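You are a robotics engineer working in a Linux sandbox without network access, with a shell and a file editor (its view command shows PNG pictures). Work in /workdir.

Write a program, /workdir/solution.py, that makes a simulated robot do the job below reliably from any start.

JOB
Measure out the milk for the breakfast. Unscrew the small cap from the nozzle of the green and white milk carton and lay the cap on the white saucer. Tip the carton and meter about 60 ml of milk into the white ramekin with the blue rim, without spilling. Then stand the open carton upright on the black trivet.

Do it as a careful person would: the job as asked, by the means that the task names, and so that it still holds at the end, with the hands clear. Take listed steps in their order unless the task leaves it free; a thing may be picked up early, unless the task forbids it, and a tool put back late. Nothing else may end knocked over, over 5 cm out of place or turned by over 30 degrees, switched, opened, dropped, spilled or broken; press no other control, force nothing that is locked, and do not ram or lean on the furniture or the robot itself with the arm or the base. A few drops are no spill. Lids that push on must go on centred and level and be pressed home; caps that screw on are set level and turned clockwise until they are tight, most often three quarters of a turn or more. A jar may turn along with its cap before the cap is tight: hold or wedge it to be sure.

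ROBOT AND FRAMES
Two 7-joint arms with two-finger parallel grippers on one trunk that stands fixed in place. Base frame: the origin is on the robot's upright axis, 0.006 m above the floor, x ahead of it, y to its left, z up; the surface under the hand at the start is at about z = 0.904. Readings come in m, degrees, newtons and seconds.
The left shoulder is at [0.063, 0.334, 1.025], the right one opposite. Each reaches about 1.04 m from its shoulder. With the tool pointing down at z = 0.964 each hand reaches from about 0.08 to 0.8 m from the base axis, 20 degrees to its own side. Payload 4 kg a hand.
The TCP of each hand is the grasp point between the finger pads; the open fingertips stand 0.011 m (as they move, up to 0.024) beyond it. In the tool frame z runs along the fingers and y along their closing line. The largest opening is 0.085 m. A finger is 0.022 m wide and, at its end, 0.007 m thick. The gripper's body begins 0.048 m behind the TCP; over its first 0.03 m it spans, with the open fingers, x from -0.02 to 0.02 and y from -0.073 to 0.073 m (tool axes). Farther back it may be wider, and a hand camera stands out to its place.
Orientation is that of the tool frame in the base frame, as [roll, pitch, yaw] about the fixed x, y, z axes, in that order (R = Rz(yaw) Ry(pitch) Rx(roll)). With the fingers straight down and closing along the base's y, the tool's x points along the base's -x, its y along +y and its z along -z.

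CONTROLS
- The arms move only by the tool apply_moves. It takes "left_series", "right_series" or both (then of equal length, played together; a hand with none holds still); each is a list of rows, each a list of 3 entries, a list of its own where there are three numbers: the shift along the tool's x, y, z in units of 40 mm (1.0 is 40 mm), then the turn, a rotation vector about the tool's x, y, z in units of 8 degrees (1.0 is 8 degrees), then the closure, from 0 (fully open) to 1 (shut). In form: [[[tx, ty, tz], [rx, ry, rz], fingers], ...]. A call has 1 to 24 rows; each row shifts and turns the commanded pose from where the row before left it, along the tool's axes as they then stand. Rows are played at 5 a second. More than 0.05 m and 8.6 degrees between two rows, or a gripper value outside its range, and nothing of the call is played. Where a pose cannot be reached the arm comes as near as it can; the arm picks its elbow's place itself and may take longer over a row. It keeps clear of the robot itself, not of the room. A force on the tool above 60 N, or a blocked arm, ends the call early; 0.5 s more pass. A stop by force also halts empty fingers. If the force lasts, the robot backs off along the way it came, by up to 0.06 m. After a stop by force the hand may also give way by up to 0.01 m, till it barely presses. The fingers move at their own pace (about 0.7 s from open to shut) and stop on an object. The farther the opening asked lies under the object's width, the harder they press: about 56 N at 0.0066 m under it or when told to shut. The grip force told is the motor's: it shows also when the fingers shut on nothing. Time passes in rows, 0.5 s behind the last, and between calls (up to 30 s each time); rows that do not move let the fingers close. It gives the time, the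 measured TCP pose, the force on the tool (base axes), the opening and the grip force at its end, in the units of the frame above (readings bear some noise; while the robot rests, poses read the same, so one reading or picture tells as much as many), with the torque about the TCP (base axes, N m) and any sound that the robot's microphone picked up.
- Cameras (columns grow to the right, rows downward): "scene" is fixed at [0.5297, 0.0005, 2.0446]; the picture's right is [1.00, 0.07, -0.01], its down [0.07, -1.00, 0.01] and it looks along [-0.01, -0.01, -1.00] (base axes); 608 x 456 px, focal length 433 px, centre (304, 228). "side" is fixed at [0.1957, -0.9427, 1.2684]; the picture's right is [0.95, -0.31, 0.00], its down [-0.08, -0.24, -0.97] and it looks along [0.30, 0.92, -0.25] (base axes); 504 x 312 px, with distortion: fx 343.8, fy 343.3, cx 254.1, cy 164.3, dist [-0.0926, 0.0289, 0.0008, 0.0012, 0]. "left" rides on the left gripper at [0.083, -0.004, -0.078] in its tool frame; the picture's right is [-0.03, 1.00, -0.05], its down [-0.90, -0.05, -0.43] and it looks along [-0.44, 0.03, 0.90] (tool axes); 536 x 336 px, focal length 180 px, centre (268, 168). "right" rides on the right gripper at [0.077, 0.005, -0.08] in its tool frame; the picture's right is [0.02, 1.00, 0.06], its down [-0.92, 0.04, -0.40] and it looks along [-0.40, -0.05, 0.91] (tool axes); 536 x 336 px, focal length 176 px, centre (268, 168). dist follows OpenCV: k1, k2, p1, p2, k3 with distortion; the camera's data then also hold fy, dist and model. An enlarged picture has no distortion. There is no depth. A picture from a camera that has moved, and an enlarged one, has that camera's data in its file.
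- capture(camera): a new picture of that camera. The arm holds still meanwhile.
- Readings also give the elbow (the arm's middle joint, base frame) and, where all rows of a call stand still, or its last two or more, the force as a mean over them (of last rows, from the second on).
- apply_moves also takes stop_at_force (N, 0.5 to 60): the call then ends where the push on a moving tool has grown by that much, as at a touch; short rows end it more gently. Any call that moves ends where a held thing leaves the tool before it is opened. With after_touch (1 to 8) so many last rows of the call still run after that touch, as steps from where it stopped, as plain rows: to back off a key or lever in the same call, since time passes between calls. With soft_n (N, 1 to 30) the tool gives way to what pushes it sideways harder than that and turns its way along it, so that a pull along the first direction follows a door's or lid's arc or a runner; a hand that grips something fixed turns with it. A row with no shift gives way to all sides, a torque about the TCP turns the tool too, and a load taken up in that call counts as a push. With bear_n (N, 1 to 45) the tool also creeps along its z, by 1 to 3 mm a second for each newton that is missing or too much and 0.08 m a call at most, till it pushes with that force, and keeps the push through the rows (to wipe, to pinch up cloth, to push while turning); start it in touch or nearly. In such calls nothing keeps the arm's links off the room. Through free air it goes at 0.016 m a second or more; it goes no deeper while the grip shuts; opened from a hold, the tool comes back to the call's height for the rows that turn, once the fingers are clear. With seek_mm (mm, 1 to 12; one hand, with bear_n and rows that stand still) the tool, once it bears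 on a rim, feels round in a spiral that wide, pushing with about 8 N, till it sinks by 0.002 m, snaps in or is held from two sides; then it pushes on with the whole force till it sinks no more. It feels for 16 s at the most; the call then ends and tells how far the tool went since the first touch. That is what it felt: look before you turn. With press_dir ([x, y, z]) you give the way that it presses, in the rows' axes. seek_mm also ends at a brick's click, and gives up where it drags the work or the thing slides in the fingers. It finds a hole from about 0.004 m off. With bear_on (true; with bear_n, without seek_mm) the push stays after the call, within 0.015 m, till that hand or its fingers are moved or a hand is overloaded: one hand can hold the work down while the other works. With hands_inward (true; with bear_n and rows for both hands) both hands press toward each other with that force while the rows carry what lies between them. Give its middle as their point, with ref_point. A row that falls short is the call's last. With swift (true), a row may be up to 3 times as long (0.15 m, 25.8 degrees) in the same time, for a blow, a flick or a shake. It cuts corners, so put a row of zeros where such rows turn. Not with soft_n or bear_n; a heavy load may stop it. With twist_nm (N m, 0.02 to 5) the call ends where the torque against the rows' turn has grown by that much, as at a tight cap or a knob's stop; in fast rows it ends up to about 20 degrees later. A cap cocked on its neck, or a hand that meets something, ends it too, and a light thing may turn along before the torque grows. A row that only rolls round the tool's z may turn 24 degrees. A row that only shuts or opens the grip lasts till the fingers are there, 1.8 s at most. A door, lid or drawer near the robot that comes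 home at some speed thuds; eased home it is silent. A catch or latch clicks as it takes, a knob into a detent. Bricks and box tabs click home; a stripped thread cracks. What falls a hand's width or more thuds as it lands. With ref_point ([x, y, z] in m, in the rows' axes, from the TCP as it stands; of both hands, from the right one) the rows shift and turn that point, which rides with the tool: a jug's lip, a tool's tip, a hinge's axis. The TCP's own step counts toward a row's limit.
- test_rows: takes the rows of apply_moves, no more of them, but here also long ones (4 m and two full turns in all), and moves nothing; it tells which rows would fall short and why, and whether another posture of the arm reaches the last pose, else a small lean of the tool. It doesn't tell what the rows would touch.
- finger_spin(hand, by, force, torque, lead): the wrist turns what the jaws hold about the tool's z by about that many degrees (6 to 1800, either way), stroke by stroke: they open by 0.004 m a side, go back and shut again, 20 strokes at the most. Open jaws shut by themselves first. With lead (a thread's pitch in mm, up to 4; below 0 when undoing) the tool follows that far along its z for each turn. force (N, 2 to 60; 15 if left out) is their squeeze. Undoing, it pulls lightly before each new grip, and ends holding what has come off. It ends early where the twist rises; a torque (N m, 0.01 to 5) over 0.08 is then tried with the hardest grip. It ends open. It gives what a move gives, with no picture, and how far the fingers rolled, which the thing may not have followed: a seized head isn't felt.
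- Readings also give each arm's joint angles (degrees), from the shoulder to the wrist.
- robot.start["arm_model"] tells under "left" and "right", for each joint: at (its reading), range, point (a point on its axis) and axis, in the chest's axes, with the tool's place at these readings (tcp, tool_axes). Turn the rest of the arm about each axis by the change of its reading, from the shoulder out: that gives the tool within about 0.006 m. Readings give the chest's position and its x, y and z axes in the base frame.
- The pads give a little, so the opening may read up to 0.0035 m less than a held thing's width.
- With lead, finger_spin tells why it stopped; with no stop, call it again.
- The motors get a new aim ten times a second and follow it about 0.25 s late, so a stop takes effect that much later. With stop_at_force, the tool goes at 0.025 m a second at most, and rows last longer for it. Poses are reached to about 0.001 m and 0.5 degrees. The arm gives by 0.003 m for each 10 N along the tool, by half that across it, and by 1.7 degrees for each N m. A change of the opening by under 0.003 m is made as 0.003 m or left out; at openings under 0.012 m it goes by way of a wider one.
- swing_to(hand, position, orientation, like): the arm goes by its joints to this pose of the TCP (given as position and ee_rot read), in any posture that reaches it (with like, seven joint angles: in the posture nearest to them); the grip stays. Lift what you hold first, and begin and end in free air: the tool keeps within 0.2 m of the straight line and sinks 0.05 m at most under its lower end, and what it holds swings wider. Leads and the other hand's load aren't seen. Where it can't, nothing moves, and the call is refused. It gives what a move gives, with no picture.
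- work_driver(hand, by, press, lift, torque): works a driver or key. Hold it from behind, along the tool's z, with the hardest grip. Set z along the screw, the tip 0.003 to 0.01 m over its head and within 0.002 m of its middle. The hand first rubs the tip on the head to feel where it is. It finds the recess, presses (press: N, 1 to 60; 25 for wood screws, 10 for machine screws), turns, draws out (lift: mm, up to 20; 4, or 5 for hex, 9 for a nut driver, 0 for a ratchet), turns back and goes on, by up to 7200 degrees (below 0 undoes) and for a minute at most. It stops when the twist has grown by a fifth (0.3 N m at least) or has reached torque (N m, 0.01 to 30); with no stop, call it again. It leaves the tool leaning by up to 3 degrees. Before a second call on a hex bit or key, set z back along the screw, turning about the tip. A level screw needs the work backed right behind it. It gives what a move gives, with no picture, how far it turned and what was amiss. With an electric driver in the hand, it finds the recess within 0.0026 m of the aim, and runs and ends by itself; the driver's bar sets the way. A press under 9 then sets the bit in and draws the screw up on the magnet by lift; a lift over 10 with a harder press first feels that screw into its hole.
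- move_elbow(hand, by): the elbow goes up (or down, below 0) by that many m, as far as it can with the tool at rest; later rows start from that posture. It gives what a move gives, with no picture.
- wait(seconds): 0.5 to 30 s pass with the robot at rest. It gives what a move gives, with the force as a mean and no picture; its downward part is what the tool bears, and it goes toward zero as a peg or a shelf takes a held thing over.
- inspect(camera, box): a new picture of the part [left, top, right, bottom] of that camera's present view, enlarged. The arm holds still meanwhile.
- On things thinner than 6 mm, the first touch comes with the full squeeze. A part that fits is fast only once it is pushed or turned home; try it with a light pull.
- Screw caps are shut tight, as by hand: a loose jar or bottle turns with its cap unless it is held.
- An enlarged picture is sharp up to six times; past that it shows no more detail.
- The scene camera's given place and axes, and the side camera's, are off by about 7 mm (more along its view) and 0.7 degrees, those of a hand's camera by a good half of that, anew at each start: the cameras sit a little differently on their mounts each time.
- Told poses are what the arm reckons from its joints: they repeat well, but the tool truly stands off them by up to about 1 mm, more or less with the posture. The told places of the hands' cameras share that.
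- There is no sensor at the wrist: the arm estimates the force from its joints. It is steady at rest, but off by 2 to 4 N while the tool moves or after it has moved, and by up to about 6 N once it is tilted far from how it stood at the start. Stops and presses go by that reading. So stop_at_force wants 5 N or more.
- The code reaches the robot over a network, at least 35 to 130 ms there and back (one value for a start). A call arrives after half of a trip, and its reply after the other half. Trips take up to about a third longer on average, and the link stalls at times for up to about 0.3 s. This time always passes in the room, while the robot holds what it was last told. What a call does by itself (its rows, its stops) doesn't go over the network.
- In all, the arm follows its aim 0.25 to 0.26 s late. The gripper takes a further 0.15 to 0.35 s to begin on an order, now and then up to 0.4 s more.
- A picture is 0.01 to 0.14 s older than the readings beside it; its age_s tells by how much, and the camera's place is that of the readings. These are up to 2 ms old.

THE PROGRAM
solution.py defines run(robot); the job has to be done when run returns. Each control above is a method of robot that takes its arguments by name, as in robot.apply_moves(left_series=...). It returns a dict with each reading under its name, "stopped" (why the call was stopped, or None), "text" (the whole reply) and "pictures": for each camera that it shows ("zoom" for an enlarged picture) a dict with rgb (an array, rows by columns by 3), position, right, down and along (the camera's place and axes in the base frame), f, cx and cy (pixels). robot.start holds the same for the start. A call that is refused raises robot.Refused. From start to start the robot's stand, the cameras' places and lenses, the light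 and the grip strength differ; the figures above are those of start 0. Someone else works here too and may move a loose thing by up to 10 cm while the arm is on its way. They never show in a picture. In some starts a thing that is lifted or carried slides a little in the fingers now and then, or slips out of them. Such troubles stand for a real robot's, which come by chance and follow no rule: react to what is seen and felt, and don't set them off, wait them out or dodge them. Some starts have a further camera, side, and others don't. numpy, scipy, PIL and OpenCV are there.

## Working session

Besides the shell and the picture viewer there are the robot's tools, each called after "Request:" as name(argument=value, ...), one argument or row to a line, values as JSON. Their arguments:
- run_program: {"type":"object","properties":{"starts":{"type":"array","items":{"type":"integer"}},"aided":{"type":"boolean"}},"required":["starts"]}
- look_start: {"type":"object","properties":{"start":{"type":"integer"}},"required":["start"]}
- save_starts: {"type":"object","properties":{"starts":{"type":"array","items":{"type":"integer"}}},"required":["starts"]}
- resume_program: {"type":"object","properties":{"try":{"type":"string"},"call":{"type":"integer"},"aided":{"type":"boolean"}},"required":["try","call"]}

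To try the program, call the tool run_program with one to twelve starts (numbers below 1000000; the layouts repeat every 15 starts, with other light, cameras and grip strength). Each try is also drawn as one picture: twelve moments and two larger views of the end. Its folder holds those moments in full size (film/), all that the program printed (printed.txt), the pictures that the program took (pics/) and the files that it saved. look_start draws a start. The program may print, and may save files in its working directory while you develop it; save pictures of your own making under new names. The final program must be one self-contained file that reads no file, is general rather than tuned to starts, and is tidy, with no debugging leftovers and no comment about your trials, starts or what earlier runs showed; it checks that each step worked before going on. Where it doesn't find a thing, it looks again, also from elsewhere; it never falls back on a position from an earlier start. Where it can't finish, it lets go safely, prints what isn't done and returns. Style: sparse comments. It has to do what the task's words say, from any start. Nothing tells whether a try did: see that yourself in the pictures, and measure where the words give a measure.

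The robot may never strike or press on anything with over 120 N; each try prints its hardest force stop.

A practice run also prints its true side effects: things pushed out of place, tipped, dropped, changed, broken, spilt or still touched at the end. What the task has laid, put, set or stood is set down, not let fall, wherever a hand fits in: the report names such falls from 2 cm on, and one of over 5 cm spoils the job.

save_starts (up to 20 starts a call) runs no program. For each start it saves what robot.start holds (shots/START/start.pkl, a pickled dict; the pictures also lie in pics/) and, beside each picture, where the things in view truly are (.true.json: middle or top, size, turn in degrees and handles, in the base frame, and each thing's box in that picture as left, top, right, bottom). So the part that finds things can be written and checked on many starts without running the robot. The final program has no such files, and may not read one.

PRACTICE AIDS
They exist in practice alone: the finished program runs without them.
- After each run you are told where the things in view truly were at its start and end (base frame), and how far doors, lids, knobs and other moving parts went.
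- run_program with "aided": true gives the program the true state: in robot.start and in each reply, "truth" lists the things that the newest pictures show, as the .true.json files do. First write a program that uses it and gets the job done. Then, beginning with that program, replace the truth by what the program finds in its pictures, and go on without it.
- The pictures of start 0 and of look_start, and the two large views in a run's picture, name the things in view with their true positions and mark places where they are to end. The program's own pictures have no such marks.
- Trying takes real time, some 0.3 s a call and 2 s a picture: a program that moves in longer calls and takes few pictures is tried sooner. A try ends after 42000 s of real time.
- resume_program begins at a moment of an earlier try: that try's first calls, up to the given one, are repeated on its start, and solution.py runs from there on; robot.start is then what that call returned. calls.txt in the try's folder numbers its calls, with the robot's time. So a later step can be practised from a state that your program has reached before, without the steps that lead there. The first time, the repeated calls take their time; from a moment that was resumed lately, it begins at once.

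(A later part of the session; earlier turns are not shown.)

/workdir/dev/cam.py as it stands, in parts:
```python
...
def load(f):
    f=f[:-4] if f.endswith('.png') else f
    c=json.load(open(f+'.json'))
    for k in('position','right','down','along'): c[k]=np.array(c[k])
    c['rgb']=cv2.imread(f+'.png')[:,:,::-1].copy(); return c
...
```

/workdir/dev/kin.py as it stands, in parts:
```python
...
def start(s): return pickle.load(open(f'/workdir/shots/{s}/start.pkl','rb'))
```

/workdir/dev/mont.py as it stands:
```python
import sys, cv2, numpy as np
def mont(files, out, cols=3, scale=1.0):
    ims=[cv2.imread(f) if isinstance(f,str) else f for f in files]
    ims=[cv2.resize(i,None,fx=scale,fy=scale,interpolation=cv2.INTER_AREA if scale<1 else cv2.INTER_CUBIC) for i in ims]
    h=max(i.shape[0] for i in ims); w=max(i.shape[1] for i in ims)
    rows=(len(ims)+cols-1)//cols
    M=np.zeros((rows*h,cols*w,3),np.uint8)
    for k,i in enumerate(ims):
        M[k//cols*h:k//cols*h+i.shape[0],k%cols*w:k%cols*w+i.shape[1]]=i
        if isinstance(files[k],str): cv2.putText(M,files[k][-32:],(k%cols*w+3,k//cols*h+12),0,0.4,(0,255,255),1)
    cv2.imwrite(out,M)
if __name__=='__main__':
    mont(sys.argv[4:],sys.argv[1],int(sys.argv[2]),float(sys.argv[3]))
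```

```bash
cd /workdir && ls runs/029_start107/pics/{09,10}*.png | sed 's/.*\///' | tr '\n' ' '; P=runs/029_start109/pics; Q=runs/029_start101/pics; python3 dev/mont.py dev/o.png 3 0.7 $P/097_zoom.png $P/098_scene.png $P/099_left.png $Q/127_zoom.png $Q/128_scene.png $Q/129_left.png; for f in runs/0{17,18,27}_*/log.txt; do echo $f $(grep -B12 -m1 " tip l" $f | grep "confirm ramekin" | cut -d' ' -f3,8-16 | tr '\n' '|'); done
```

```text
092_zoom.png 094_zoom.png 096_zoom.png 097_zoom.png 098_scene.png 099_left.png 100_right.png 101_zoom.png 102_zoom.png 103_zoom.png 104_zoom.png 105_zoom.png 106_zoom.png 107_zoom.png 108_zoom.png 109_zoom.png runs/017_start25/log.txt scene q 0.93 seen 0.37 |
runs/017_start30/log.txt scene 0.0422] q 0.93 seen 0.40 |
runs/017_start31/log.txt scene q 0.94 seen 0.44 |
runs/017_start32/log.txt scene q 0.72 seen 0.46 |
runs/017_start33/log.txt scene q 0.88 seen 0.45 |
runs/017_start34/log.txt scene 0.0422] q 0.87 seen 0.46 |
runs/017_start35/log.txt scene 0.0422] q 0.85 seen 0.46 |
runs/017_start36/log.txt scene q 0.86 seen 0.46 |
runs/017_start38/log.txt scene q 0.94 seen 0.46 |
runs/017_start39/log.txt scene q 0.93 seen 0.41 |
runs/018_start15/log.txt scene q 0.92 seen 0.46 off [ 0.9 -0.8]|
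runs/018_start16/log.txt scene 0.0422] q 0.91 seen 0.39 off [ 0.1 -0.|
runs/018_start17/log.txt
runs/018_start18/log.txt scene q 0.27 seen 0.06 off [ 51.2 -59.3]|right 0.9773 0.0422] q 0.25 seen 1.00 off [|right 0.9773 0.0422] q 0.22 seen 1.00 off [|scene 0.9773 0.0422] q 0.14 seen 1.00 off [|right 0.9773 0.0422] q 0.09 seen 1.00 off [|scene q 0.92 seen 0.38 off [ 1.4 -0.9]|scene q 0.92 seen 0.38 off [ 1.4 -0.9]|scene q 0.92 seen 0.38 off [ 1.4 -0.9]|
runs/018_start19/log.txt scene 0.0422] q 0.92 seen 0.37 off [-0.1 1.|
runs/018_start20/log.txt
runs/018_start21/log.txt
runs/018_start23/log.txt
runs/018_start24/log.txt scene q 0.93 seen 0.46 off [ 0.2 -1.5]|
runs/018_start43/log.txt scene 0.0422] q 0.84 seen 0.46 off [-0.3 -1. ]|
runs/018_start44/log.txt scene q 0.76 seen 0.46 off [0.1 0.2]|
runs/027_start17/log.txt
runs/027_start18/log.txt scene q 0.19 seen 0.07 off [ 50.4 -58.8]|scene q 0.92 seen 0.38 off [ 1.3 -0.9]|scene 0.0422] q 0.92 seen 0.38 off [ 1.3 -1.|scene 0.0422] q 0.92 seen 0.39 off [ 1.3 -1.|
runs/027_start20/log.txt scene 0.0422] q 0.87 seen 0.46 off [ 0.|
runs/027_start21/log.txt scene 0.0422] q 0.86 seen 0.46 off [-0. -0.3]|
runs/027_start23/log.txt
runs/027_start36/log.txt scene 0.0422] q 0.85 seen 0.46 off [-0.1 -0.5]|
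runs/027_start43/log.txt
runs/027_start44/log.txt
```

View /workdir/dev/o.png

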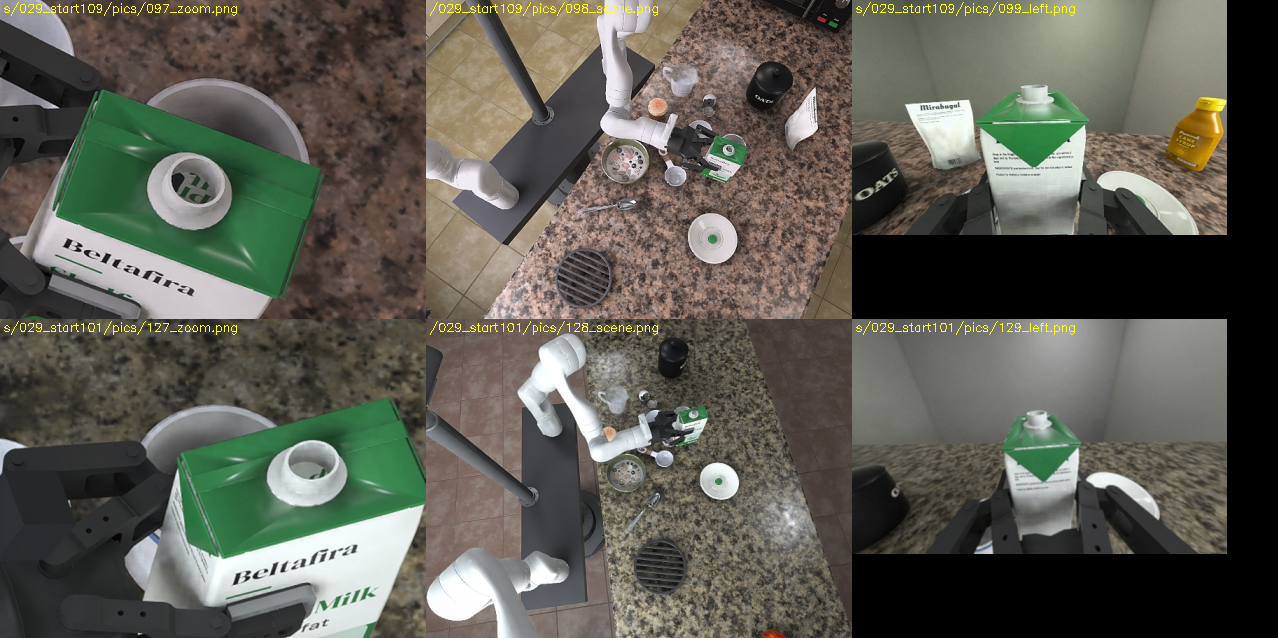

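```bash
cd /workdir && python3 - <<'E'
import glob,json,re,numpy as np
np.set_printoptions(suppress=True,precision=2,linewidth=200)
P={}
for f in glob.glob('shots/*/pics/000_scene.json')+glob.glob('runs/*/pics/000_scene.json'):
    s=int(re.findall(r'(\d+)/pics',f)[0]); d=json.load(open(f)); P[s]=d['position']+d['along']+[d['f']]
A=np.array([[s]+P[s] for s in sorted(P)]); print(len(A)); print(A.min(0)[1:],A.max(0)[1:],A.std(0)[1:])
for r in A[np.argsort(A[:,2])][[0,1,2,3,4,5,6,7,8,9,10,11,-3,-2,-1]]: print(r)
q=[]
for f in glob.glob('runs/0[12][78]_*/log.txt'):
    w=[(float(l.split()[1]),*map(float,re.findall(r'q (\S+) seen (\S+)',l)[0])) for l in open(f) if l.startswith('watch')]
    if w: w=np.array(w); print(f.split('/')[1],w[0],'min',w[w[:,1].argmin()])
E
```

```text
72
[  0.33  -0.39   1.86  -0.41  -0.37  -1.   403.9 ] [  0.92   0.49   2.3    0.27   0.31  -0.91 626.4 ] [ 0.14  0.19  0.08  0.14  0.18  0.03 60.05]
[101.     0.38  -0.39   1.99   0.04   0.31  -0.95 417.4 ]
[107.     0.57  -0.36   2.01  -0.1    0.25  -0.96 549.6 ]
[389023.        0.7      -0.31      2.09     -0.19      0.06     -0.98    484.3 ]
[278912.        0.69     -0.3       2.       -0.23      0.28     -0.93    563.  ]
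[  1.     0.63  -0.29   2.06  -0.2    0.11  -0.97 469.3 ]
[109.     0.63  -0.28   2.    -0.2    0.26  -0.94 504.8 ]
[ 25.     0.63  -0.27   1.98  -0.21   0.17  -0.96 602.6 ]
[106.     0.47  -0.25   1.9    0.02   0.31  -0.95 589.2 ]
[100.     0.5   -0.24   2.    -0.06   0.13  -0.99 498.6 ]
[ 12.     0.54  -0.23   2.02  -0.09   0.23  -0.97 484.6 ]
[  6.     0.79  -0.22   2.07  -0.31   0.07  -0.95 477.1 ]
[ 23.     0.79  -0.21   1.95  -0.35   0.18  -0.92 605.4 ]
[723457.        0.56      0.36      1.89     -0.09     -0.34     -0.94    480.2 ]
[ 20.     0.75   0.43   2.2   -0.17  -0.36  -0.92 626.4 ]
[99999.       0.73     0.49     2.22    -0.15    -0.36    -0.92   626.4 ]
018_start44 [55.2   0.65  0.49] min [55.5   0.63  0.55]
018_start18 [54.6   0.61  0.5 ] min [68.5  -0.05  0.67]
017_start25 [54.7   0.66  0.82] min [90.6   0.6   0.62]
027_start20 [54.9   0.69  0.91] min [54.9   0.69  0.91]
017_start33 [54.9   0.72  0.8 ] min [89.9   0.62  0.55]
018_start15 [54.7   0.64  0.72] min [54.7   0.64  0.72]
018_start43 [54.6   0.52  0.78] min [54.6   0.52  0.78]
027_start21 [54.9   0.59  1.  ] min [54.9   0.59  1.  ]
018_start16 [54.7   0.65  0.81] min [55.7   0.61  0.83]
017_start39 [54.9   0.68  0.74] min [92.8   0.66  0.66]
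018_start19 [55.4   0.52  0.69] min [55.4   0.52  0.69]
017_start36 [54.8   0.71  0.78] min [91.2   0.64  0.88]
018_start24 [54.9   0.63  0.92] min [55.7   0.62  0.95]
017_start32 [54.9   0.55  0.71] min [54.9   0.55  0.71]
017_start38 [54.2   0.58  0.95] min [55.7   0.54  0.88]
027_start36 [54.7   0.72  0.79] min [78.1   0.63  0.88]
017_start30 [54.9   0.59  0.97] min [55.5   0.57  1.  ]
027_start18 [55.1   0.59  0.52] min [68.6   0.06  0.67]
017_start31 [55.1   0.59  0.62] min [55.1   0.59  0.62]
017_start34 [54.8   0.58  0.96] min [54.8   0.58  0.96]
017_start35 [54.9   0.56  0.71] min [55.5   0.54  0.7 ]
```

```bash
cd /workdir && ls runs/0{19,20,23,24,25,26}_*/*.npy; for r in 019_start36 020_start36 023_start36 024_start36 025_start36 026_start21; do echo "=== $r"; awk '/^def run/{n++} {a[n]=a[n] "\n" $0} END{print a[2]}' runs/$r/solution.py | sed -n '1,/^import time/p' | cut -c1-230 | head -24; cat runs/$r/printed.txt | cut -c1-400 | head -8; done
```

```text
runs/019_start17/res.npy
runs/019_start21/res.npy
runs/019_start30/res.npy
runs/019_start35/res.npy
runs/019_start36/res.npy
runs/019_start4/res.npy
runs/020_start20/res.npy
runs/020_start21/res.npy
runs/020_start35/res.npy
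runs/020_start36/res.npy
runs/020_start4/res.npy
=== 019_start36

def run(robot):
    warnings.simplefilter("ignore")
    job = Job(robot); rig = job.rig; job.survey(); job.near_carton(); out = []; rng = np.random.default_rng()
    for final in np.repeat(np.arange(0.060, 0.0549, -0.00025), 4):
        t = _D["truth"][_N["carton"]]; x, y, z, a = rng.uniform(0.015, 0.021), rng.uniform(-.0015, .0015), rng.uniform(0.055, 0.063), rng.uniform(-1, 1)
        flange = np.r_[t["centre"][:2], t["foot_top_z"][0] + 0.1773]
        rig.move("left", flange - turn(UP, t["yaw"] + a) @ (x, y, z), pointing_level(t["yaw"] + a), stride=0.02)
        res = []
        for o in (final + 0.0064, final + 0.0032, final, final):
            rig.jaws("left", o); res += [rig.opening("left"), rig.squeeze("left"), bool(rig.now["stopped"]), "crack" in rig.now["text"]]
        out.append([x, y, z, a, final, *res]); rig.jaws("left", 0.072)
    np.save("res.npy", np.array(out, float))


import time as _time, pickle as _pickle, sys as _sys
real 724 s, 27 pictures
=== 020_start36

def run(robot):
    warnings.simplefilter("ignore")
    job = Job(robot); rig = job.rig; job.survey(); job.near_carton(); out = []; rng = np.random.default_rng(); c = 0.0603
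    def close(openings, move):
        t = rig.now["time"]; rig.closure["left"] = 1 - openings[-1] / JAWS_OPEN
        rig.act("apply_moves", left_series=[[[0, 0, move / 0.04], [0, 0, 0], float(1 - o / JAWS_OPEN)] for o in openings])
        return [rig.opening("left"), rig.squeeze("left"), bool(rig.now["stopped"]), rig.now["time"] - t]
    for k in range(120):
        t = _D["truth"][_N["carton"]]; x, y, z, a = rng.uniform(0.016, 0.021), rng.uniform(-.0015, .0015), rng.uniform(0.055, 0.063), rng.uniform(-1, 1)
        flange = np.r_[t["centre"][:2], t["foot_top_z"][0] + 0.1773]
        rig.move("left", flange - turn(UP, t["yaw"] + a) @ (x, y, z), pointing_level(t["yaw"] + a), stride=0.02)
        depth, mode = rng.uniform(0.0012, 0.0038), k % 4; final = c - depth
        rig.jaws("left", final + 0.0063)
        if mode < 2: rig.jaws("left", final + 0.0031)
        res = close(*[([final] * 3, 0), ([final], 0.0008), (np.linspace(final + 0.0063, final, 17)[1:], 0.0001), (np.linspace(final + 0.0063, final, 9)[1:], 0)][mode])
        res += close([final] * 3, 0)
        out.append([x, y, z, a, mode, c, depth, *res])
        if res[5] < 0.8: c -= 0.001
        elif res[4] + res[5] / 9000 < c - 0.0008: c = res[4] + res[5] / 9000
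        rig.jaws("left", c + 0.01)
        if c < 0.045: break
    np.save("res.npy", np.array(out, float))

real 293 s, 28 pictures
=== 023_start36

def run(robot):
    warnings.simplefilter("ignore")
    job = Job(robot); rig = job.rig
    def J(o):
        s = rig.jaws("left", o / 1000); return "%.1f:%.1f/%.0f%s" % (o, rig.opening("left") * 1000, rig.squeeze("left"), "!" if s else "")
    for d in (0.4, 0.8, 1.2, 1.6, 2.0, 2.4, 2.8):
        print("free", d, J(75), J(70), J(70 - d), J(70 - d), J(70 - 2 * d), J(70 - 3 * d))
    job.survey(); job.near_carton()
    for cmd in (59.2, 59.2, 58.9, 58.9, 58.6, 58.6, 58.6, 58.3, 58.3, 58.3, 58.0, 58.0, 58.0):
        J(66.4); J(63.2); print(J(60.0), J(cmd), J(cmd))


import time as _time, pickle as _pickle, sys as _sys
free 0.4 75.0:75.1/0 70.0:70.3/0 69.6:70.3/0 69.6:70.3/0 69.2:70.3/0 68.8:70.3/0
free 0.8 75.0:75.1/0 70.0:70.3/0 69.2:70.3/0 69.2:70.3/0 68.4:70.3/0 67.6:67.2/0
free 1.2 75.0:75.1/0 70.0:70.3/0 68.8:70.3/0 68.8:70.3/0 67.6:67.2/0 66.4:67.2/0
free 1.6 75.0:75.1/0 70.0:70.3/0 68.4:70.3/0 68.4:70.3/0 66.8:67.2/0 65.2:64.3/0
free 2.0 75.0:75.1/0 70.0:70.3/0 68.0:67.2/0 68.0:67.2/0 66.0:67.2/0 64.0:64.3/0
free 2.4 75.0:75.1/0 70.0:70.3/0 67.6:67.2/0 67.6:67.2/0 65.2:64.3/0 62.8:64.3/0
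free 2.8 75.0:75.1/0 70.0:70.3/0 67.2:67.2/0 67.2:67.2/0 64.4:64.3/0 61.6:61.2/0
60.0:60.4/0 59.2:60.4/0 59.2:60.4/0
=== 024_start36

def run(robot):
    warnings.simplefilter("ignore")
    job = Job(robot); rig = job.rig
    def J(o):
        t = rig.now["time"]; s = rig.jaws("left", o / 1000); return "%.1f:%.1f/%.0f%s%s(%.1fs)" % (o, rig.opening("left") * 1000, rig.squeeze("left"), "!" if s else "", " CRACK" if "crack" in rig.now["text"] else "", rig.now["time
    job.survey(); job.near_carton(); c = 60.3
    for k in range(24):
        J(c + 6); a = J(c + 2); b = J(c - 4.3); print(a, b, J(c - 4.3))
        if "CRACK" in b or rig.squeeze("left") < 1: break
        u = rig.opening("left") * 1000 + rig.squeeze("left") / 9
        if u < c - 0.8: c = u


import time as _time, pickle as _pickle, sys as _sys
62.3:62.4/0(1.1s) 56.0:57.6/21(1.6s) 56.0:57.6/22(1.2s)
62.3:62.4/0(1.2s) 56.0:56.9/0(2.2s) 56.0:56.9/2!(0.6s)
59.1:58.8/0(1.4s) 52.8:55.2/21(2.1s) 52.8:55.2/22(1.2s)
59.1:59.5/0(1.4s) 52.8:54.8/22(2.1s) 52.8:54.8/22(1.1s)
59.1:59.5/0(1.4s) 52.8:55.2/18(1.7s) 52.8:55.2/18(1.2s)
59.1:60.0/0(1.6s) 52.8:54.8/22(1.5s) 52.8:54.8/22(1.2s)
59.1:59.5/0(1.4s) 52.8:54.8/22(1.5s) 52.8:54.8/23(1.2s)
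59.1:59.5/0(1.5s) 52.8:54.8/22(1.6s) 52.8:54.8/22(1.2s)
=== 025_start36

def run(robot):
    rig = Rig(robot) if "arm_model" in robot.start else None
    now = [robot.start]; rng = np.random.default_rng()
    def J(o, move=(0, 0, 0)):
        r = robot.apply_moves(left_series=[[list(move), [0, 0, 0], 1 - o / 85]] + [[[0, 0, 0], [0, 0, 0], 1 - o / 85]] * 2); now[0] = r
        return "%.1f:%.1f/%.0f%s%s" % (o, r["left_gripper_width"] * 1000, r["left_grasp_force"], "!" if r["stopped"] else "", " CRACK" if "crack" in r["text"] else "")
    J(69 + rng.uniform(0, 1), rng.uniform(-0.02, 0.02, 3)); J(65.7)
    print(J(62.3), J(55.8), J(55.8))
62.3:62.4/0 55.8:56.9/13 55.8:56.9/13
=== 026_start21

def run(robot):
    rig = Rig(robot) if "arm_model" in robot.start else None
    now = [robot.start]; rng = np.random.default_rng()
    def J(o, move=(0, 0, 0)):
        r = robot.apply_moves(left_series=[[list(move), [0, 0, 0], 1 - o / 85]] + [[[0, 0, 0], [0, 0, 0], 1 - o / 85]] * 2); now[0] = r
        return "%.1f:%.1f/%.0f%s%s" % (o, r["left_gripper_width"] * 1000, r["left_grasp_force"], "!" if r["stopped"] else "", " CRACK" if "crack" in r["text"] else "")
    J(69 + rng.uniform(0, 1), rng.uniform(-0.02, 0.02, 3)); J(65.7)
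    print(J(62.3), J(55.8), J(55.8))
62.3:62.2/0 55.8:56.2/0 55.8:56.2/0ls: cannot access 'runs/023_*/*.npy': No such file or directory
ls: cannot access 'runs/024_*/*.npy': No such file or directory
ls: cannot access 'runs/025_*/*.npy': No such file or directory
ls: cannot access 'runs/026_*/*.npy': No such file or directory
```

```bash
cd /workdir && for s in 101 110; do echo $s; sed -n 30,80p runs/029_start$s/calls.txt | awk '{printf "%s:%s:%s ", $1,$2,substr($4,1,1)}'; echo; done
```

```text
101
30:38.7:i 31:41.8:a 32:41.9:i 33:45.3:a 34:45.5:i 35:47.6:a 36:49.2:a 37:50.4:a 38:51.6:a 39:53.3:a 40:55.5:a 41:56.6:w 42:58.3:a 43:59.5:a 44:60.7:a 45:61.9:a 46:63.5:a 47:64.7:a 48:66.0:a 49:67.2:a 50:68.6:a 51:69.8:a 52:71.0:a 53:72.3:a 54:73.9:a 55:75.1:a 56:76.3:a 57:77.5:a 58:79.1:a 59:80.3:a 60:81.5:a 61:82.8:a 62:84.4:a 63:85.6:a 64:86.8:a 65:88.0:a 66:90.2:a 67:91.3:w 68:91.4:i 69:93.5:a 70:93.6:i 71:96.8:a 72:96.9:i 73:97.3:i 74:98.3:a 75:100.1:a 76:112.0:f 77:113.6:a 78:114.6:a 79:114.7:i 80:114.8:i 
110
30:55.7:i 31:55.8:i 32:58.8:a 33:58.9:i 34:59.0:i 35:62.0:a 36:62.1:i 37:62.1:i 38:65.8:a 39:65.9:i 40:66.0:i 41:68.1:a 42:69.6:a 43:70.8:a 44:72.0:a 45:73.1:a 46:75.6:a 47:76.6:w 48:78.2:a 49:79.3:a 50:80.5:a 51:81.7:a 52:83.2:a 53:84.4:a 54:85.5:a 55:86.7:a 56:88.8:a 57:89.8:w 58:89.9:i 59:92.0:a 60:92.1:i 61:95.2:a 62:95.3:i 63:95.7:i 64:96.7:a 65:98.4:a 66:127.0:f 67:128.6:a 68:129.6:a 69:129.6:i 70:129.7:i 71:133.9:a 72:138.1:a 73:142.1:a 74:144.0:a 75:144.1:i 76:145.9:a 77:149.4:a 78:150.4:a 79:151.9:a 80:153.9:a 
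```

```bash
cd /workdir && cat runs/023_start36/printed.txt | tail -15 | cut -c1-100; python3 - <<'E'
import numpy as np
import matplotlib; matplotlib.use('Agg')
E
python3 - <<'E'
import numpy as np
np.set_printoptions(suppress=True,precision=1,linewidth=200)
for s in (21,36,35):
    a=np.load('/workdir/runs/019_start%d/res.npy'%s)
    print('019',s,' '.join('%.1f:%.1f/%.0f%s'%(r[4]*1e3,r[17]*1e3,r[18],'!' if r[15] or r[19] else '')+('C' if r[16] or r[20] else '') for r in a[16:60]))
for s in (21,36):
    a=np.load('/workdir/runs/020_start%d/res.npy'%s)
    print('020',s,' '.join('m%d c%.1f d%.1f:%.1f/%.0f%s|'%(r[4],r[5]*1e3,r[6]*1e3,r[11]*1e3,r[12],'!' if r[9] or r[13] else '') for r in a[:30]))
E
```

```text
free 2.8 75.0:75.1/0 70.0:70.3/0 67.2:67.2/0 67.2:67.2/0 64.4:64.3/0 61.6:61.2/0
60.0:60.4/0 59.2:60.4/0 59.2:60.4/0
60.0:60.4/0 59.2:60.4/1 59.2:60.4/0
60.0:60.4/0 58.9:60.4/0 58.9:60.4/0
60.0:60.4/0 58.9:60.4/0 58.9:60.4/0
60.0:60.4/0 58.6:60.4/0 58.6:60.4/0
60.0:60.4/0 58.6:60.4/0 58.6:60.4/0
60.0:60.4/0 58.6:60.4/0 58.6:60.4/0
60.0:60.4/0 58.3:58.8/10 58.3:58.8/10
60.0:60.7/0 58.3:58.8/9 58.3:58.8/10
60.0:60.0/2 58.3:59.2/0! 58.3:59.2/0
60.0:60.0/0 58.0:57.1/0 58.0:57.1/0
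60.0:60.0/0 58.0:57.1/0 58.0:57.1/0
60.0:60.0/0 58.0:57.1/0 58.0:57.1/0
real 148 s, 28 pictures
019 21 59.0:59.9/3 59.0:59.6/7 59.0:59.9/3 59.0:59.6/6 58.8:59.6/7 58.8:59.6/8 58.8:59.6/9 58.8:58.8/13 58.5:59.6/6 58.5:59.2/8 58.5:58.1/0! 58.5:58.5/0 58.2:58.1/0 58.2:58.1/0 58.2:58.1/0 58.2:58.1/0 58.0:58.1/0 58.0:58.1/0 58.0:58.1/0 58.0:58.1/0 57.7:58.1/0 57.7:58.1/0 57.7:57.7/0 57.7:58.1/0 57.5:58.1/0 57.5:58.1/0 57.5:58.1/0 57.5:58.1/0 57.2:58.1/0 57.2:58.1/0 57.2:58.1/0 57.2:57.3/0 57.0:57.3/0 57.0:57.3/0 57.0:57.3/0 57.0:57.0/0 56.7:57.3/0 56.7:57.3/0 56.7:57.0/0 56.7:57.3/0 56.5:57.3/0 56.5:57.3/0 56.5:57.3/0 56.5:57.3/0
019 36 59.0:59.5/4 59.0:58.8/12 59.0:60.0/3 59.0:59.5/6 58.8:59.5/6 58.8:58.8/12 58.8:59.5/7 58.8:58.3/13 58.5:59.2/6 58.5:59.2/7 58.5:58.8/13 58.5:59.5/7 58.2:59.2/7 58.2:59.2/7 58.2:59.2/8 58.2:59.2/8 58.0:58.8/12 58.0:59.2/10 58.0:59.2/9 58.0:58.8/0!C 57.7:57.6/0 57.7:57.6/0 57.7:57.6/0 57.7:57.6/0 57.5:57.6/0 57.5:57.6/0 57.5:57.6/0 57.5:57.6/0 57.2:57.6/0 57.2:57.6/0 57.2:57.6/0 57.2:57.6/0 57.0:57.6/0 57.0:57.6/0 57.0:57.6/0 57.0:57.6/0 56.7:56.9/0 56.7:56.9/0 56.7:56.9/0 56.7:56.9/0 56.5:56.9/0 56.5:56.9/1 56.5:56.9/0 56.5:56.9/0
019 35 59.0:60.0/8 59.0:59.7/7 59.0:60.0/4 59.0:60.0/5 58.8:59.7/7 58.8:59.7/8 58.8:59.7/8 58.8:59.7/8 58.5:59.7/9 58.5:59.7/8 58.5:59.7/8 58.5:59.7/9 58.2:59.7/10! 58.2:59.7/12 58.2:58.8/1! 58.2:58.8/1 58.0:58.8/0 58.0:58.5/5 58.0:58.5/2 58.0:58.8/1 57.7:58.5/5 57.7:58.5/2 57.7:58.5/5 57.7:58.5/2 57.5:58.5/6 57.5:58.0/7 57.5:58.5/4 57.5:58.5/5 57.2:58.0/7 57.2:58.0/7 57.2:58.0/7 57.2:58.5/4 57.0:58.5/19 57.0:58.0/7 57.0:58.0/8 57.0:58.0/8 56.7:58.0/8 56.7:58.0/9 56.7:58.0/8 56.7:58.0/8 56.5:66.5/0! 56.5:57.1/2 56.5:57.1/1 56.5:57.1/5
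020 21 m0 c60.3 d1.4:58.5/15| m1 c60.3 d1.3:59.9/4| m2 c60.3 d2.8:58.8/18| m3 c60.3 d3.0:58.8/14| m0 c60.3 d3.2:58.5/20| m1 c60.3 d3.6:58.1/12| m2 c59.5 d2.1:58.8/8| m3 c59.5 d3.0:57.7/19| m0 c59.5 d2.8:58.1/13| m1 c59.5 d3.8:55.5/0!| m2 c58.5 d3.5:55.5/0| m3 c57.5 d2.4:55.5/0| m0 c56.5 d3.5:53.3/0!| m1 c55.5 d1.5:54.0/0| m2 c54.5 d2.9:52.2/0| m3 c53.5 d3.6:50.0/2| m0 c50.2 d2.5:47.7/0!| m1 c49.2 d3.1:50.0/2!| m2 c49.2 d2.8:46.6/0| m3 c48.2 d2.3:45.9/0| m0 c47.2 d2.6:45.1/2| m1 c45.3 d2.4:52.5/1!|
020 36 m0 c60.3 d1.4:58.3/13| m1 c60.3 d3.7:58.3/15| m2 c60.3 d3.2:58.0/0| m3 c59.3 d2.3:58.0/0| m0 c58.3 d2.3:55.9/2| m1 c56.1 d1.9:55.2/8| m2 c56.1 d3.2:54.0/19| m3 c56.1 d1.4:55.2/4| m0 c56.1 d1.3:55.6/2| m1 c56.1 d2.8:53.6/0!| m2 c55.1 d3.5:52.4/0| m3 c54.1 d3.0:50.8/2| m0 c51.1 d3.6:49.2/18| m1 c51.1 d2.8:57.6/1!| m2 c51.1 d2.5:48.8/0| m3 c50.1 d2.8:48.0/1| m0 c49.1 d1.9:46.8/0| m1 c48.1 d2.5:46.4/3| m2 c46.7 d3.0:45.1/19| m3 c46.7 d2.6:45.1/11| m0 c46.7 d2.2:45.6/10| m1 c46.7 d1.8:45.6/13| m2 c46.7 d1.6:46.0/5| m3 c46.7 d2.3:51.2/2!| m0 c46.7 d2.5:43.9/1|Traceback (most recent call last):
  File "<stdin>", line 2, in <module>
ModuleNotFoundError: No module named 'matplotlib'
```

```bash
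cd /workdir && python3 - <<'E'
import numpy as np
for s in (21,36,35,20):
    a=np.load('/workdir/runs/020_start%d/res.npy'%s)
    print('020',s,len(a))
    ev=[r for r in a if r[9] or r[13] or abs(r[7]-r[11])>0.0006 or abs(r[8]-r[12])>4]
    print(' '.join('m%d c%.1f ask%.1f: %.1f/%.0f%s(%.1f) %.1f/%.0f%s(%.1f)|\n'%(r[4],r[5]*1e3,(r[5]-r[6])*1e3,r[7]*1e3,r[8],'!'*int(r[9]),r[10],r[11]*1e3,r[12],'!'*int(r[13]),r[14]) for r in ev[:16]))
E
grep -c crack runs/0{19,20,21,22,23,24}_*/log.txt | grep -v ':0'; for r in 020_start21 020_start36 021_start21 021_start36 022_start36 024_start21 024_start36; do echo $r; grep -B2 -A1 -m1 crack runs/$r/log.txt | sed 's/\[[^]]*\]//g' | cut -c1-120; done
```

```text
020 21 22
m1 c60.3 ask56.7: 58.5/7(1.8) 58.1/12(1.2)|
 m1 c59.5 ask55.7: 55.1/43(1.9) 55.5/0!(0.6)|
 m0 c56.5 ask52.9: 52.9/0!(2.0) 53.3/0(1.2)|
 m0 c50.2 ask47.7: 47.7/0(2.0) 47.7/0!(0.6)|
 m1 c49.2 ask46.1: 43.3/58(1.3) 50.0/2!(0.7)|
 m1 c45.3 ask42.9: 43.7/31(1.3) 52.5/1!(1.3)|

020 36 25
m1 c60.3 ask56.6: 58.0/26(1.5) 58.3/15(1.7)|
 m1 c56.1 ask53.3: 50.4/48(1.3) 53.6/0!(0.8)|
 m1 c51.1 ask48.2: 48.8/28(1.3) 57.6/1!(1.2)|
 m3 c46.7 ask44.1: 45.1/4(3.5) 45.1/11(1.7)|
 m3 c46.7 ask44.5: 40.8/48(2.7) 51.2/2!(0.7)|

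020 35 120
m3 c60.3 ask58.8: 58.8/32(2.2) 63.2/51(1.7)|
 m3 c59.5 ask56.7: 57.6/27(2.2) 58.5/13(1.3)|
 m1 c59.5 ask57.6: 56.8/60(1.3) 58.5/2!(1.0)|
 m0 c58.3 ask56.0: 57.1/5(2.1) 58.8/28(1.7)|
 m0 c58.3 ask56.7: 59.7/2!(1.9) 57.1/2(1.2)|
 m2 c57.3 ask55.1: 66.5/2(4.4) 55.9/7!(0.6)|
 m1 c56.3 ask52.6: 54.7/28(1.3) 55.3/29(1.2)|
 m2 c56.3 ask54.5: 55.3/13(4.5) 63.9/1!(0.7)|
 m2 c56.3 ask54.2: 54.1/14(4.4) 64.4/14!(0.6)|
 m1 c56.3 ask54.4: 53.6/66(1.3) 57.6/2!(0.7)|
 m2 c56.3 ask54.2: 53.2/69(4.3) 56.8/2!(0.6)|
 m3 c56.3 ask53.7: 53.2/68(2.8) 62.4/1!(0.7)|
 m2 c56.3 ask53.7: 53.2/70(4.5) 55.3/3!(0.6)|
 m2 c56.3 ask54.2: 55.3/7!(6.0) 55.3/8(1.2)|
 m3 c56.3 ask53.7: 54.1/33(2.2) 55.6/7!(1.0)|
 m0 c56.3 ask53.4: 53.6/44(2.1) 54.7/10!(1.7)|

020 20 67
m1 c60.3 ask58.0: 54.0/44(1.2) 58.8/0!(0.7)|
 m1 c56.6 ask53.1: 54.4/32(1.2) 54.8/18(1.2)|
 m2 c56.6 ask54.3: 54.8/0!(4.6) 54.8/0!(0.6)|
 m3 c55.6 ask52.2: 61.1/0!(2.9) 52.5/2(1.2)|
 m1 c52.7 ask50.4: 51.2/3(1.3) 51.7/10(1.8)|
 m0 c52.7 ask50.5: 50.0/62(1.2) 54.0/2!(1.1)|
 m3 c50.7 ask48.7: 46.4/60(2.6) 55.2/2!(0.7)|
 m2 c48.8 ask46.2: 44.7/68(4.4) 54.4/2!(0.8)|
 m2 c46.8 ask44.8: 54.4/1!(4.4) 46.0/5(1.2)|
 m2 c46.8 ask44.0: 44.1/0(4.4) 51.7/2!(0.5)|
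 m2 c45.9 ask43.4: 42.4/69(4.6) 53.1/0!(0.6)|

runs/019_start17/log.txt:1
runs/019_start35/log.txt:1
runs/019_start36/log.txt:1
runs/020_start20/log.txt:1
runs/020_start21/log.txt:1
runs/020_start35/log.txt:1
runs/020_start36/log.txt:1
runs/021_start21/log.txt:1
runs/021_start36/log.txt:1
runs/022_start36/log.txt:1
runs/023_start36/log.txt:1
runs/024_start21/log.txt:1
020_start21
#89 run l t143.1 (1s)  F  w 0.0592 2.3 
#90 close l t145.0 (3s)  F  w 0.0551 42.7 
#91 close l t145.6 (1s)  F  w 0.0555 0.0  heard: crack stopped in row 2 (left hand): the held thing left the tool; the c
#92 run l t147.2 (2s)  F  w 0.0684 0.0 
020_start36
#49 run l t63.5 (1s)  F  w 0.0701 0.0 
#50 run l t64.9 (1s)  F  w 0.0631 0.1 
#51 close l t69.3 (5s)  F  w 0.058 0.2  heard: crack
#52 close l t70.4 (1s)  F  w 0.058 0.1 
021_start21
#83 close_on_carton l t132.9 (1s)  F  w 0.064 0.0 
#84 close_on_carton l t134.1 (1s)  F  w 0.0599 0.3 
#85 close_on_carton l t135.3 (2s)  F  w 0.0514 42.1  heard: crack
bite 3.3 0.0514 42.1 False
021_start36
bite 3.3 0.0571 1.7 False
#106 close_on_carton l t135.8 (1s)  F  w 0.0604 0.0 
#107 close_on_carton l t138.2 (4s)  F  w 0.0528 37.1  heard: crack
bite 6.3 0.0528 37.1 False
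022_start36
#39 close_on_carton l t50.6 (1s)  F  w 0.0631 0.1 
#40 close_on_carton l t51.8 (1s)  F  w 0.0604 0.5 
#41 close_on_carton l t54.3 (4s)  F  w 0.0559 0.1  heard: crack stopped in row 3 (left hand): the held thing left the to
#42 close_on_carton l t55.4 (1s)  F  w 0.0559 0.1 
024_start21
#61 J l t102.2 (2s)  F  w 0.0648 0.1 
#62 J l t103.6 (1s)  F  w 0.0607 0.0 
#63 J l t105.9 (3s)  F  w 0.0551 5.4  heard: crack stopped in row 3 (left hand): the held thing left the tool; the comma
#64 J l t107.0 (2s)  F  w 0.0551 5.2 
024_start36
```

```bash
cd /workdir && cat > solution.py <<'E'
import numpy as np, pickle
def run(robot):
    def S(o, r): return "%.1f:%.1f/%.0f%s%s@%.1f" % (o, r["left_gripper_width"] * 1000, r["left_grasp_force"], "!" if r["stopped"] else "", " CRACK" if "crack" in r["text"] else "", r["time"])
    def J(o): return S(o, robot.apply_moves(left_series=[[[0, 0, 0], [0, 0, 0], 1 - o / 85]] * 3))
    def Q(o): return S(o, robot.apply_moves(left_series=[[[0, 0, 0], [0, 0, 0], 1 - o / 85]], right_series=[[[0, 0, -0.2], [0, 0, 0], 0]]))
    P = []
    def B(n):
        for _ in range(n):
            r = robot.inspect(camera="left", box=[140, 110, 400, 336]); P.append((r["pictures"]["zoom"], r["text"], {k: v for k, v in r.items() if k not in ("pictures", "text")}))
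    print(J(69.6), J(66.4), J(63.2)); B(1); print(J(60)); B(1)
    print(Q(56.7)); B(28); print(S(0, robot.wait(seconds=0.5))); B(1)
    print(P[3][1][:300], P[3][2], [k for k in P[3][0]])
    pickle.dump(P, open("burst.pkl", "wb"))
E
```

```text
(no output)
```

Request:
resume_program(
  try="029_start110",
  call=41,
)

```text
start 110: the program ran to its end; ended at 77 s after 37 calls; force stops 0; side effects: milk is still touched; picture: runs/030_start110/film.png
truly, at the start (base frame, m): shelf stable milk carton middle [0.569, -0.214, 1.002], turned -1.0 degrees; blue-rimmed ramekin middle [0.667, 0.188, 0.94], turned 29.0 degrees; trivet middle [0.753, -0.11, 0.917], turned -12.0 degrees; sifter lid middle [0.373, 0.218, 0.958], turned 35.0 degrees; lid middle [0.569, -0.214, 1.094], turned -1.0 degrees; cinnamon shaker middle [0.373, 0.218, 0.932], turned 35.0 degrees; spoon middle [0.41, -0.206, 0.917], turned 44.0 degrees; breakfast bowl middle [0.412, -0.036, 0.942], turned -1.0 degrees; eggshell middle [0.468, 0.258, 0.921], turned 18.0 degrees; half-cup measure middle [0.536, 0.157, 0.925], turned -145.0 degrees; quarter-cup measure middle [0.537, 0.034, 0.92], turned 143.0 degrees; glass measuring jug middle [0.379, 0.362, 0.956], turned 44.0 degrees; small plastic cup middle [0.607, 0.078, 0.927], turned -13.0 degrees; eggshell middle [0.545, 0.309, 0.931], turned -3.0 degrees; saucer middle [0.493, -0.407, 0.918], turned -3.0 degrees
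truly, at the end (base frame, m): shelf stable milk carton middle [0.569, -0.214, 1.003], turned -1.0 degrees; blue-rimmed ramekin middle [0.667, 0.188, 0.94], turned 29.0 degrees; trivet middle [0.753, -0.11, 0.917], turned -12.0 degrees; lid middle [0.569, -0.215, 1.095], turned -1.0 degrees; spoon middle [0.41, -0.206, 0.917], turned 44.0 degrees; saucer middle [0.493, -0.407, 0.918], turned -3.0 degrees; breakfast bowl middle [0.412, -0.036, 0.942], turned -1.0 degrees; quarter-cup measure middle [0.537, 0.034, 0.92], turned 143.0 degrees; cane syrup bottle flip lid middle [0.583, -0.594, 1.072], turned to -0.0 degrees (shut 0.0, open 150.0); small plastic cup middle [0.607, 0.078, 0.927], turned -13.0 degrees; cane syrup bottle middle [0.582, -0.594, 0.988], turned 130.0 degrees; bag of trail mix middle [0.872, -0.338, 1.003], turned 84.0 degrees; half-cup measure middle [0.536, 0.157, 0.925], turned -145.0 degrees; apple middle [0.704, -0.593, 0.94], turned -22.0 degrees
truly, parts that move: cane syrup bottle flip lid turns from 0 (shut) to 150 (open) degrees: -0 at the start, -0 to -0 on the way, -0 at the end; dish soap pump slides from 0 (shut) to 13 (open) mm: -0 at the start, -0 to -0 on the way, -0 at the end
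69.6:70.3/0@69.6 66.4:66.5/0@70.8 63.2:63.1/0@71.9
60.0:60.4/1@73.2
56.7:58.0/28@74.5
0.0:57.6/8@77.4
1.49 times; it has an f, cx and cy of its own {'stopped': None, '1.49 times; it has an f, cx and cy of its own': ''} ['position', 'right', 'down', 'along', 'f', 'cx', 'cy', 'age_s', 'rgb']
```

```bash
cd /workdir && cat > dev/t32.py <<'E'
import pickle,sys,cv2,numpy as np
R=sys.argv[1]; P=pickle.load(open(f'runs/{R}/burst.pkl','rb'))
T=[float(l.split()[1]) for l in open(f'runs/{R}/calls.txt') if 'inspect' in l][-len(P):]
g=[cv2.cvtColor(np.asarray(p[0]['rgb'],np.uint8),cv2.COLOR_RGB2GRAY) for p in P]
cv2.imwrite('dev/o.png',np.hstack([np.asarray(P[k][0]['rgb'],np.uint8)[...,::-1] for k in (1,2,-1)]))
print(g[0].shape,[round(t-p[0]['age_s'],2) for t,p in zip(T,P)])
E
python3 dev/t32.py 030_start110
```

```text
(336, 536) [71.89, 73.12, 74.49, 74.52, 74.59, 74.72, 74.72, 74.82, 74.91, 74.9, 74.99, 75.1, 75.1, 75.2, 75.3, 75.32, 75.41, 75.51, 75.52, 75.62, 75.69, 75.71, 75.81, 75.92, 75.89, 76.0, 76.09, 76.1, 76.2, 76.2, 77.41]
```

View /workdir/dev/o.png

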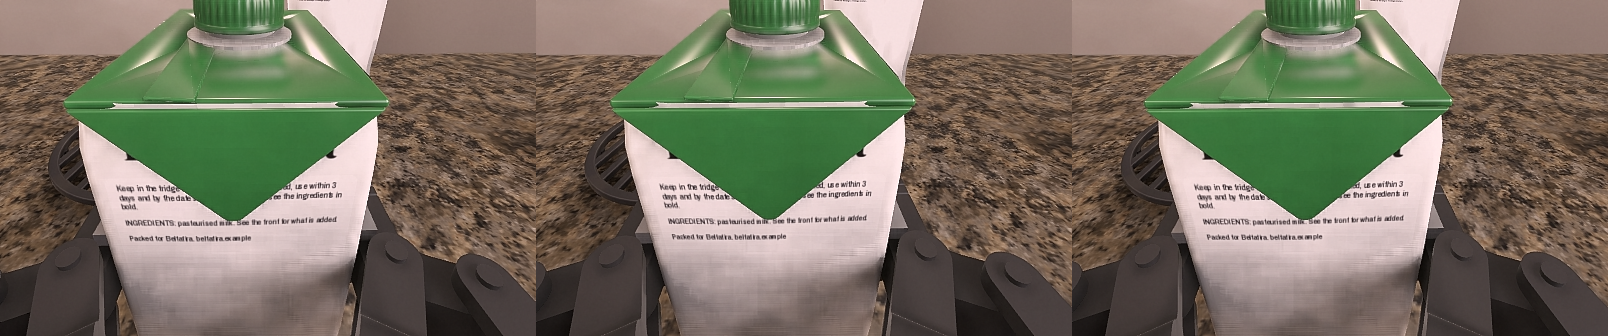

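```bash
cd /workdir && cat > dev/t32.py <<'E'
import pickle,sys,cv2,numpy as np
R=sys.argv[1]; P=pickle.load(open(f'runs/{R}/burst.pkl','rb'))
T=[float(l.split()[1]) for l in open(f'runs/{R}/calls.txt') if 'inspect' in l][-len(P):]
I=[np.asarray(p[0]['rgb'],np.float32) for p in P]; g=[cv2.GaussianBlur(i.mean(2),(0,0),0.8) for i in I]
def cw(i):
    r,gr,b=cv2.split(i+12); m=np.clip(((gr-np.maximum(r,b))/gr-0.02)/0.2,0,1); return m[118:150].sum()/32
def track(x,y,im):
    t=g[1][y-16:y+16,x-18:x+18]; f=cv2.matchTemplate(im[y-24:y+24,x-48:x+48],t,cv2.TM_CCOEFF_NORMED); v,u=np.unravel_index(f.argmax(),f.shape); u=min(max(u,1),f.shape[1]-2)
    return u+(f[v,u-1]-f[v,u+1])/(2*(f[v,u-1]-2*f[v,u]+f[v,u+1]))
gap=np.array([track(395,249,i)-track(68,258,i) for i in g]); sc=2.9/(gap[0]-gap[1])
print(' | '.join('%.2f c%.1f f%.1f'%(t-p[0]['age_s']-T[1],60.3*cw(i)/cw(I[0]),60.3+(d-gap[1])*sc) for t,p,i,d in zip(T,P,I,gap)))
E
python3 dev/t32.py 030_start110
```

```text
-1.31 c60.3 f63.2 | -0.08 c59.9 f60.3 | 1.29 c55.4 f58.2 | 1.32 c54.5 f57.5 | 1.39 c55.1 f57.5 | 1.52 c56.1 f57.5 | 1.52 c56.3 f57.7 | 1.62 c56.3 f58.0 | 1.71 c56.3 f58.2 | 1.70 c56.3 f58.2 | 1.79 c56.3 f58.2 | 1.90 c56.3 f58.2 | 1.90 c56.3 f58.2 | 2.00 c56.3 f58.1 | 2.10 c56.3 f58.1 | 2.12 c56.2 f58.2 | 2.21 c56.3 f58.1 | 2.31 c56.3 f58.2 | 2.31 c56.3 f58.2 | 2.42 c56.3 f58.2 | 2.49 c56.3 f58.2 | 2.51 c56.3 f58.2 | 2.61 c56.3 f58.2 | 2.72 c56.3 f58.2 | 2.69 c56.3 f58.2 | 2.80 c56.3 f58.2 | 2.89 c56.3 f58.2 | 2.90 c56.3 f58.1 | 3.00 c56.3 f58.1 | 3.00 c56.3 f58.2 | 4.21 c56.3 f58.2
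```

```bash
cd /workdir && cat > dev/raw.py <<'E'
import numpy as np, pickle
class G:
    def __init__(s, robot): s.robot = robot; s.t = robot.start["time"]
    def S(s, o, r):
        s.r = r; s.w = r["left_gripper_width"] * 1000; s.F = r["left_grasp_force"]; dt = r["time"] - s.t; s.t = r["time"]
        return "%.1f:%.1f/%.0f%s%s(%.1f)" % (o, s.w, s.F, "!" if r["stopped"] else "", " CRACK" if "crack" in r["text"] else "", dt)
    def J(s, o, n=3): return s.S(o, s.robot.apply_moves(left_series=[[[0, 0, 0], [0, 0, 0], 1 - o / 85]] * n))
    def R(s, os, move=0.0002): return s.S(os[-1], s.robot.apply_moves(left_series=[[[0, 0, move / 0.04 * (-1) ** k], [0, 0, 0], float(1 - o / 85)] for k, o in enumerate(os)]))
    def W(s): return s.S(0, s.robot.wait(seconds=0.5))
E
cat dev/raw.py - > solution.py <<'E'
def run(robot):
    g = G(robot); J = g.J
    J(68); J(65); print(J(61.7), J(58.5), g.W(), J(58.1), J(57.7), J(57.3), g.W(), J(56.9), g.W(), J(56.5), J(56.1), g.W())
    print(J(56.6), J(57.1), J(57.6))
E
```

```text
(no output)
```

Request:
resume_program(
  try="029_start110",
  call=41,
)

```text
start 110: the program ran to its end; ended at 89 s after 17 calls; force stops 0; side effects: milk is still touched; picture: runs/031_start110/film.png
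truly, at the start (base frame, m): shelf stable milk carton middle [0.569, -0.214, 1.002], turned -1.0 degrees; blue-rimmed ramekin middle [0.667, 0.188, 0.94], turned 29.0 degrees; trivet middle [0.753, -0.11, 0.917], turned -12.0 degrees; sifter lid middle [0.373, 0.218, 0.958], turned 35.0 degrees; lid middle [0.569, -0.214, 1.094], turned -1.0 degrees; cinnamon shaker middle [0.373, 0.218, 0.932], turned 35.0 degrees; spoon middle [0.41, -0.206, 0.917], turned 44.0 degrees; breakfast bowl middle [0.412, -0.036, 0.942], turned -1.0 degrees; eggshell middle [0.468, 0.258, 0.921], turned 18.0 degrees; half-cup measure middle [0.536, 0.157, 0.925], turned -145.0 degrees; quarter-cup measure middle [0.537, 0.034, 0.92], turned 143.0 degrees; glass measuring jug middle [0.379, 0.362, 0.956], turned 44.0 degrees; small plastic cup middle [0.607, 0.078, 0.927], turned -13.0 degrees; eggshell middle [0.545, 0.309, 0.931], turned -3.0 degrees; saucer middle [0.493, -0.407, 0.918], turned -3.0 degrees
truly, at the end (base frame, m): shelf stable milk carton middle [0.569, -0.214, 1.003], turned -1.0 degrees; blue-rimmed ramekin middle [0.667, 0.188, 0.94], turned 29.0 degrees; trivet middle [0.753, -0.11, 0.917], turned -12.0 degrees; lid middle [0.569, -0.214, 1.095], turned -1.0 degrees; spoon middle [0.41, -0.206, 0.917], turned 44.0 degrees; saucer middle [0.493, -0.407, 0.918], turned -3.0 degrees; breakfast bowl middle [0.412, -0.036, 0.942], turned -1.0 degrees; quarter-cup measure middle [0.537, 0.034, 0.92], turned 143.0 degrees; cane syrup bottle flip lid middle [0.583, -0.594, 1.072], turned to -0.0 degrees (shut 0.0, open 150.0); small plastic cup middle [0.607, 0.078, 0.927], turned -13.0 degrees; cane syrup bottle middle [0.582, -0.594, 0.988], turned 130.0 degrees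; bag of trail mix middle [0.872, -0.338, 1.003], turned 84.0 degrees; half-cup measure middle [0.536, 0.157, 0.925], turned -145.0 degrees; apple middle [0.704, -0.593, 0.94], turned -22.0 degrees
truly, parts that move: cane syrup bottle flip lid turns from 0 (shut) to 150 (open) degrees: -0 at the start, -0 to -0 on the way, -0 at the end
61.7:62.4/0(1.1) 58.5:59.2/7(1.2) 0.0:59.2/7(1.1) 58.1:59.2/8(1.1) 57.7:58.8/12(1.6) 57.3:58.8/12(1.2) 0.0:58.8/12(1.0) 56.9:58.3/16(1.2) 0.0:58.3/16(1.0) 56.5:58.3/15(1.2) 56.1:58.0/22(1.2) 0.0:58.0/22(1.0)
56.6:58.3/14(1.2) 57.1:58.3/14(1.1) 57.6:58.8/9(1.7)
```

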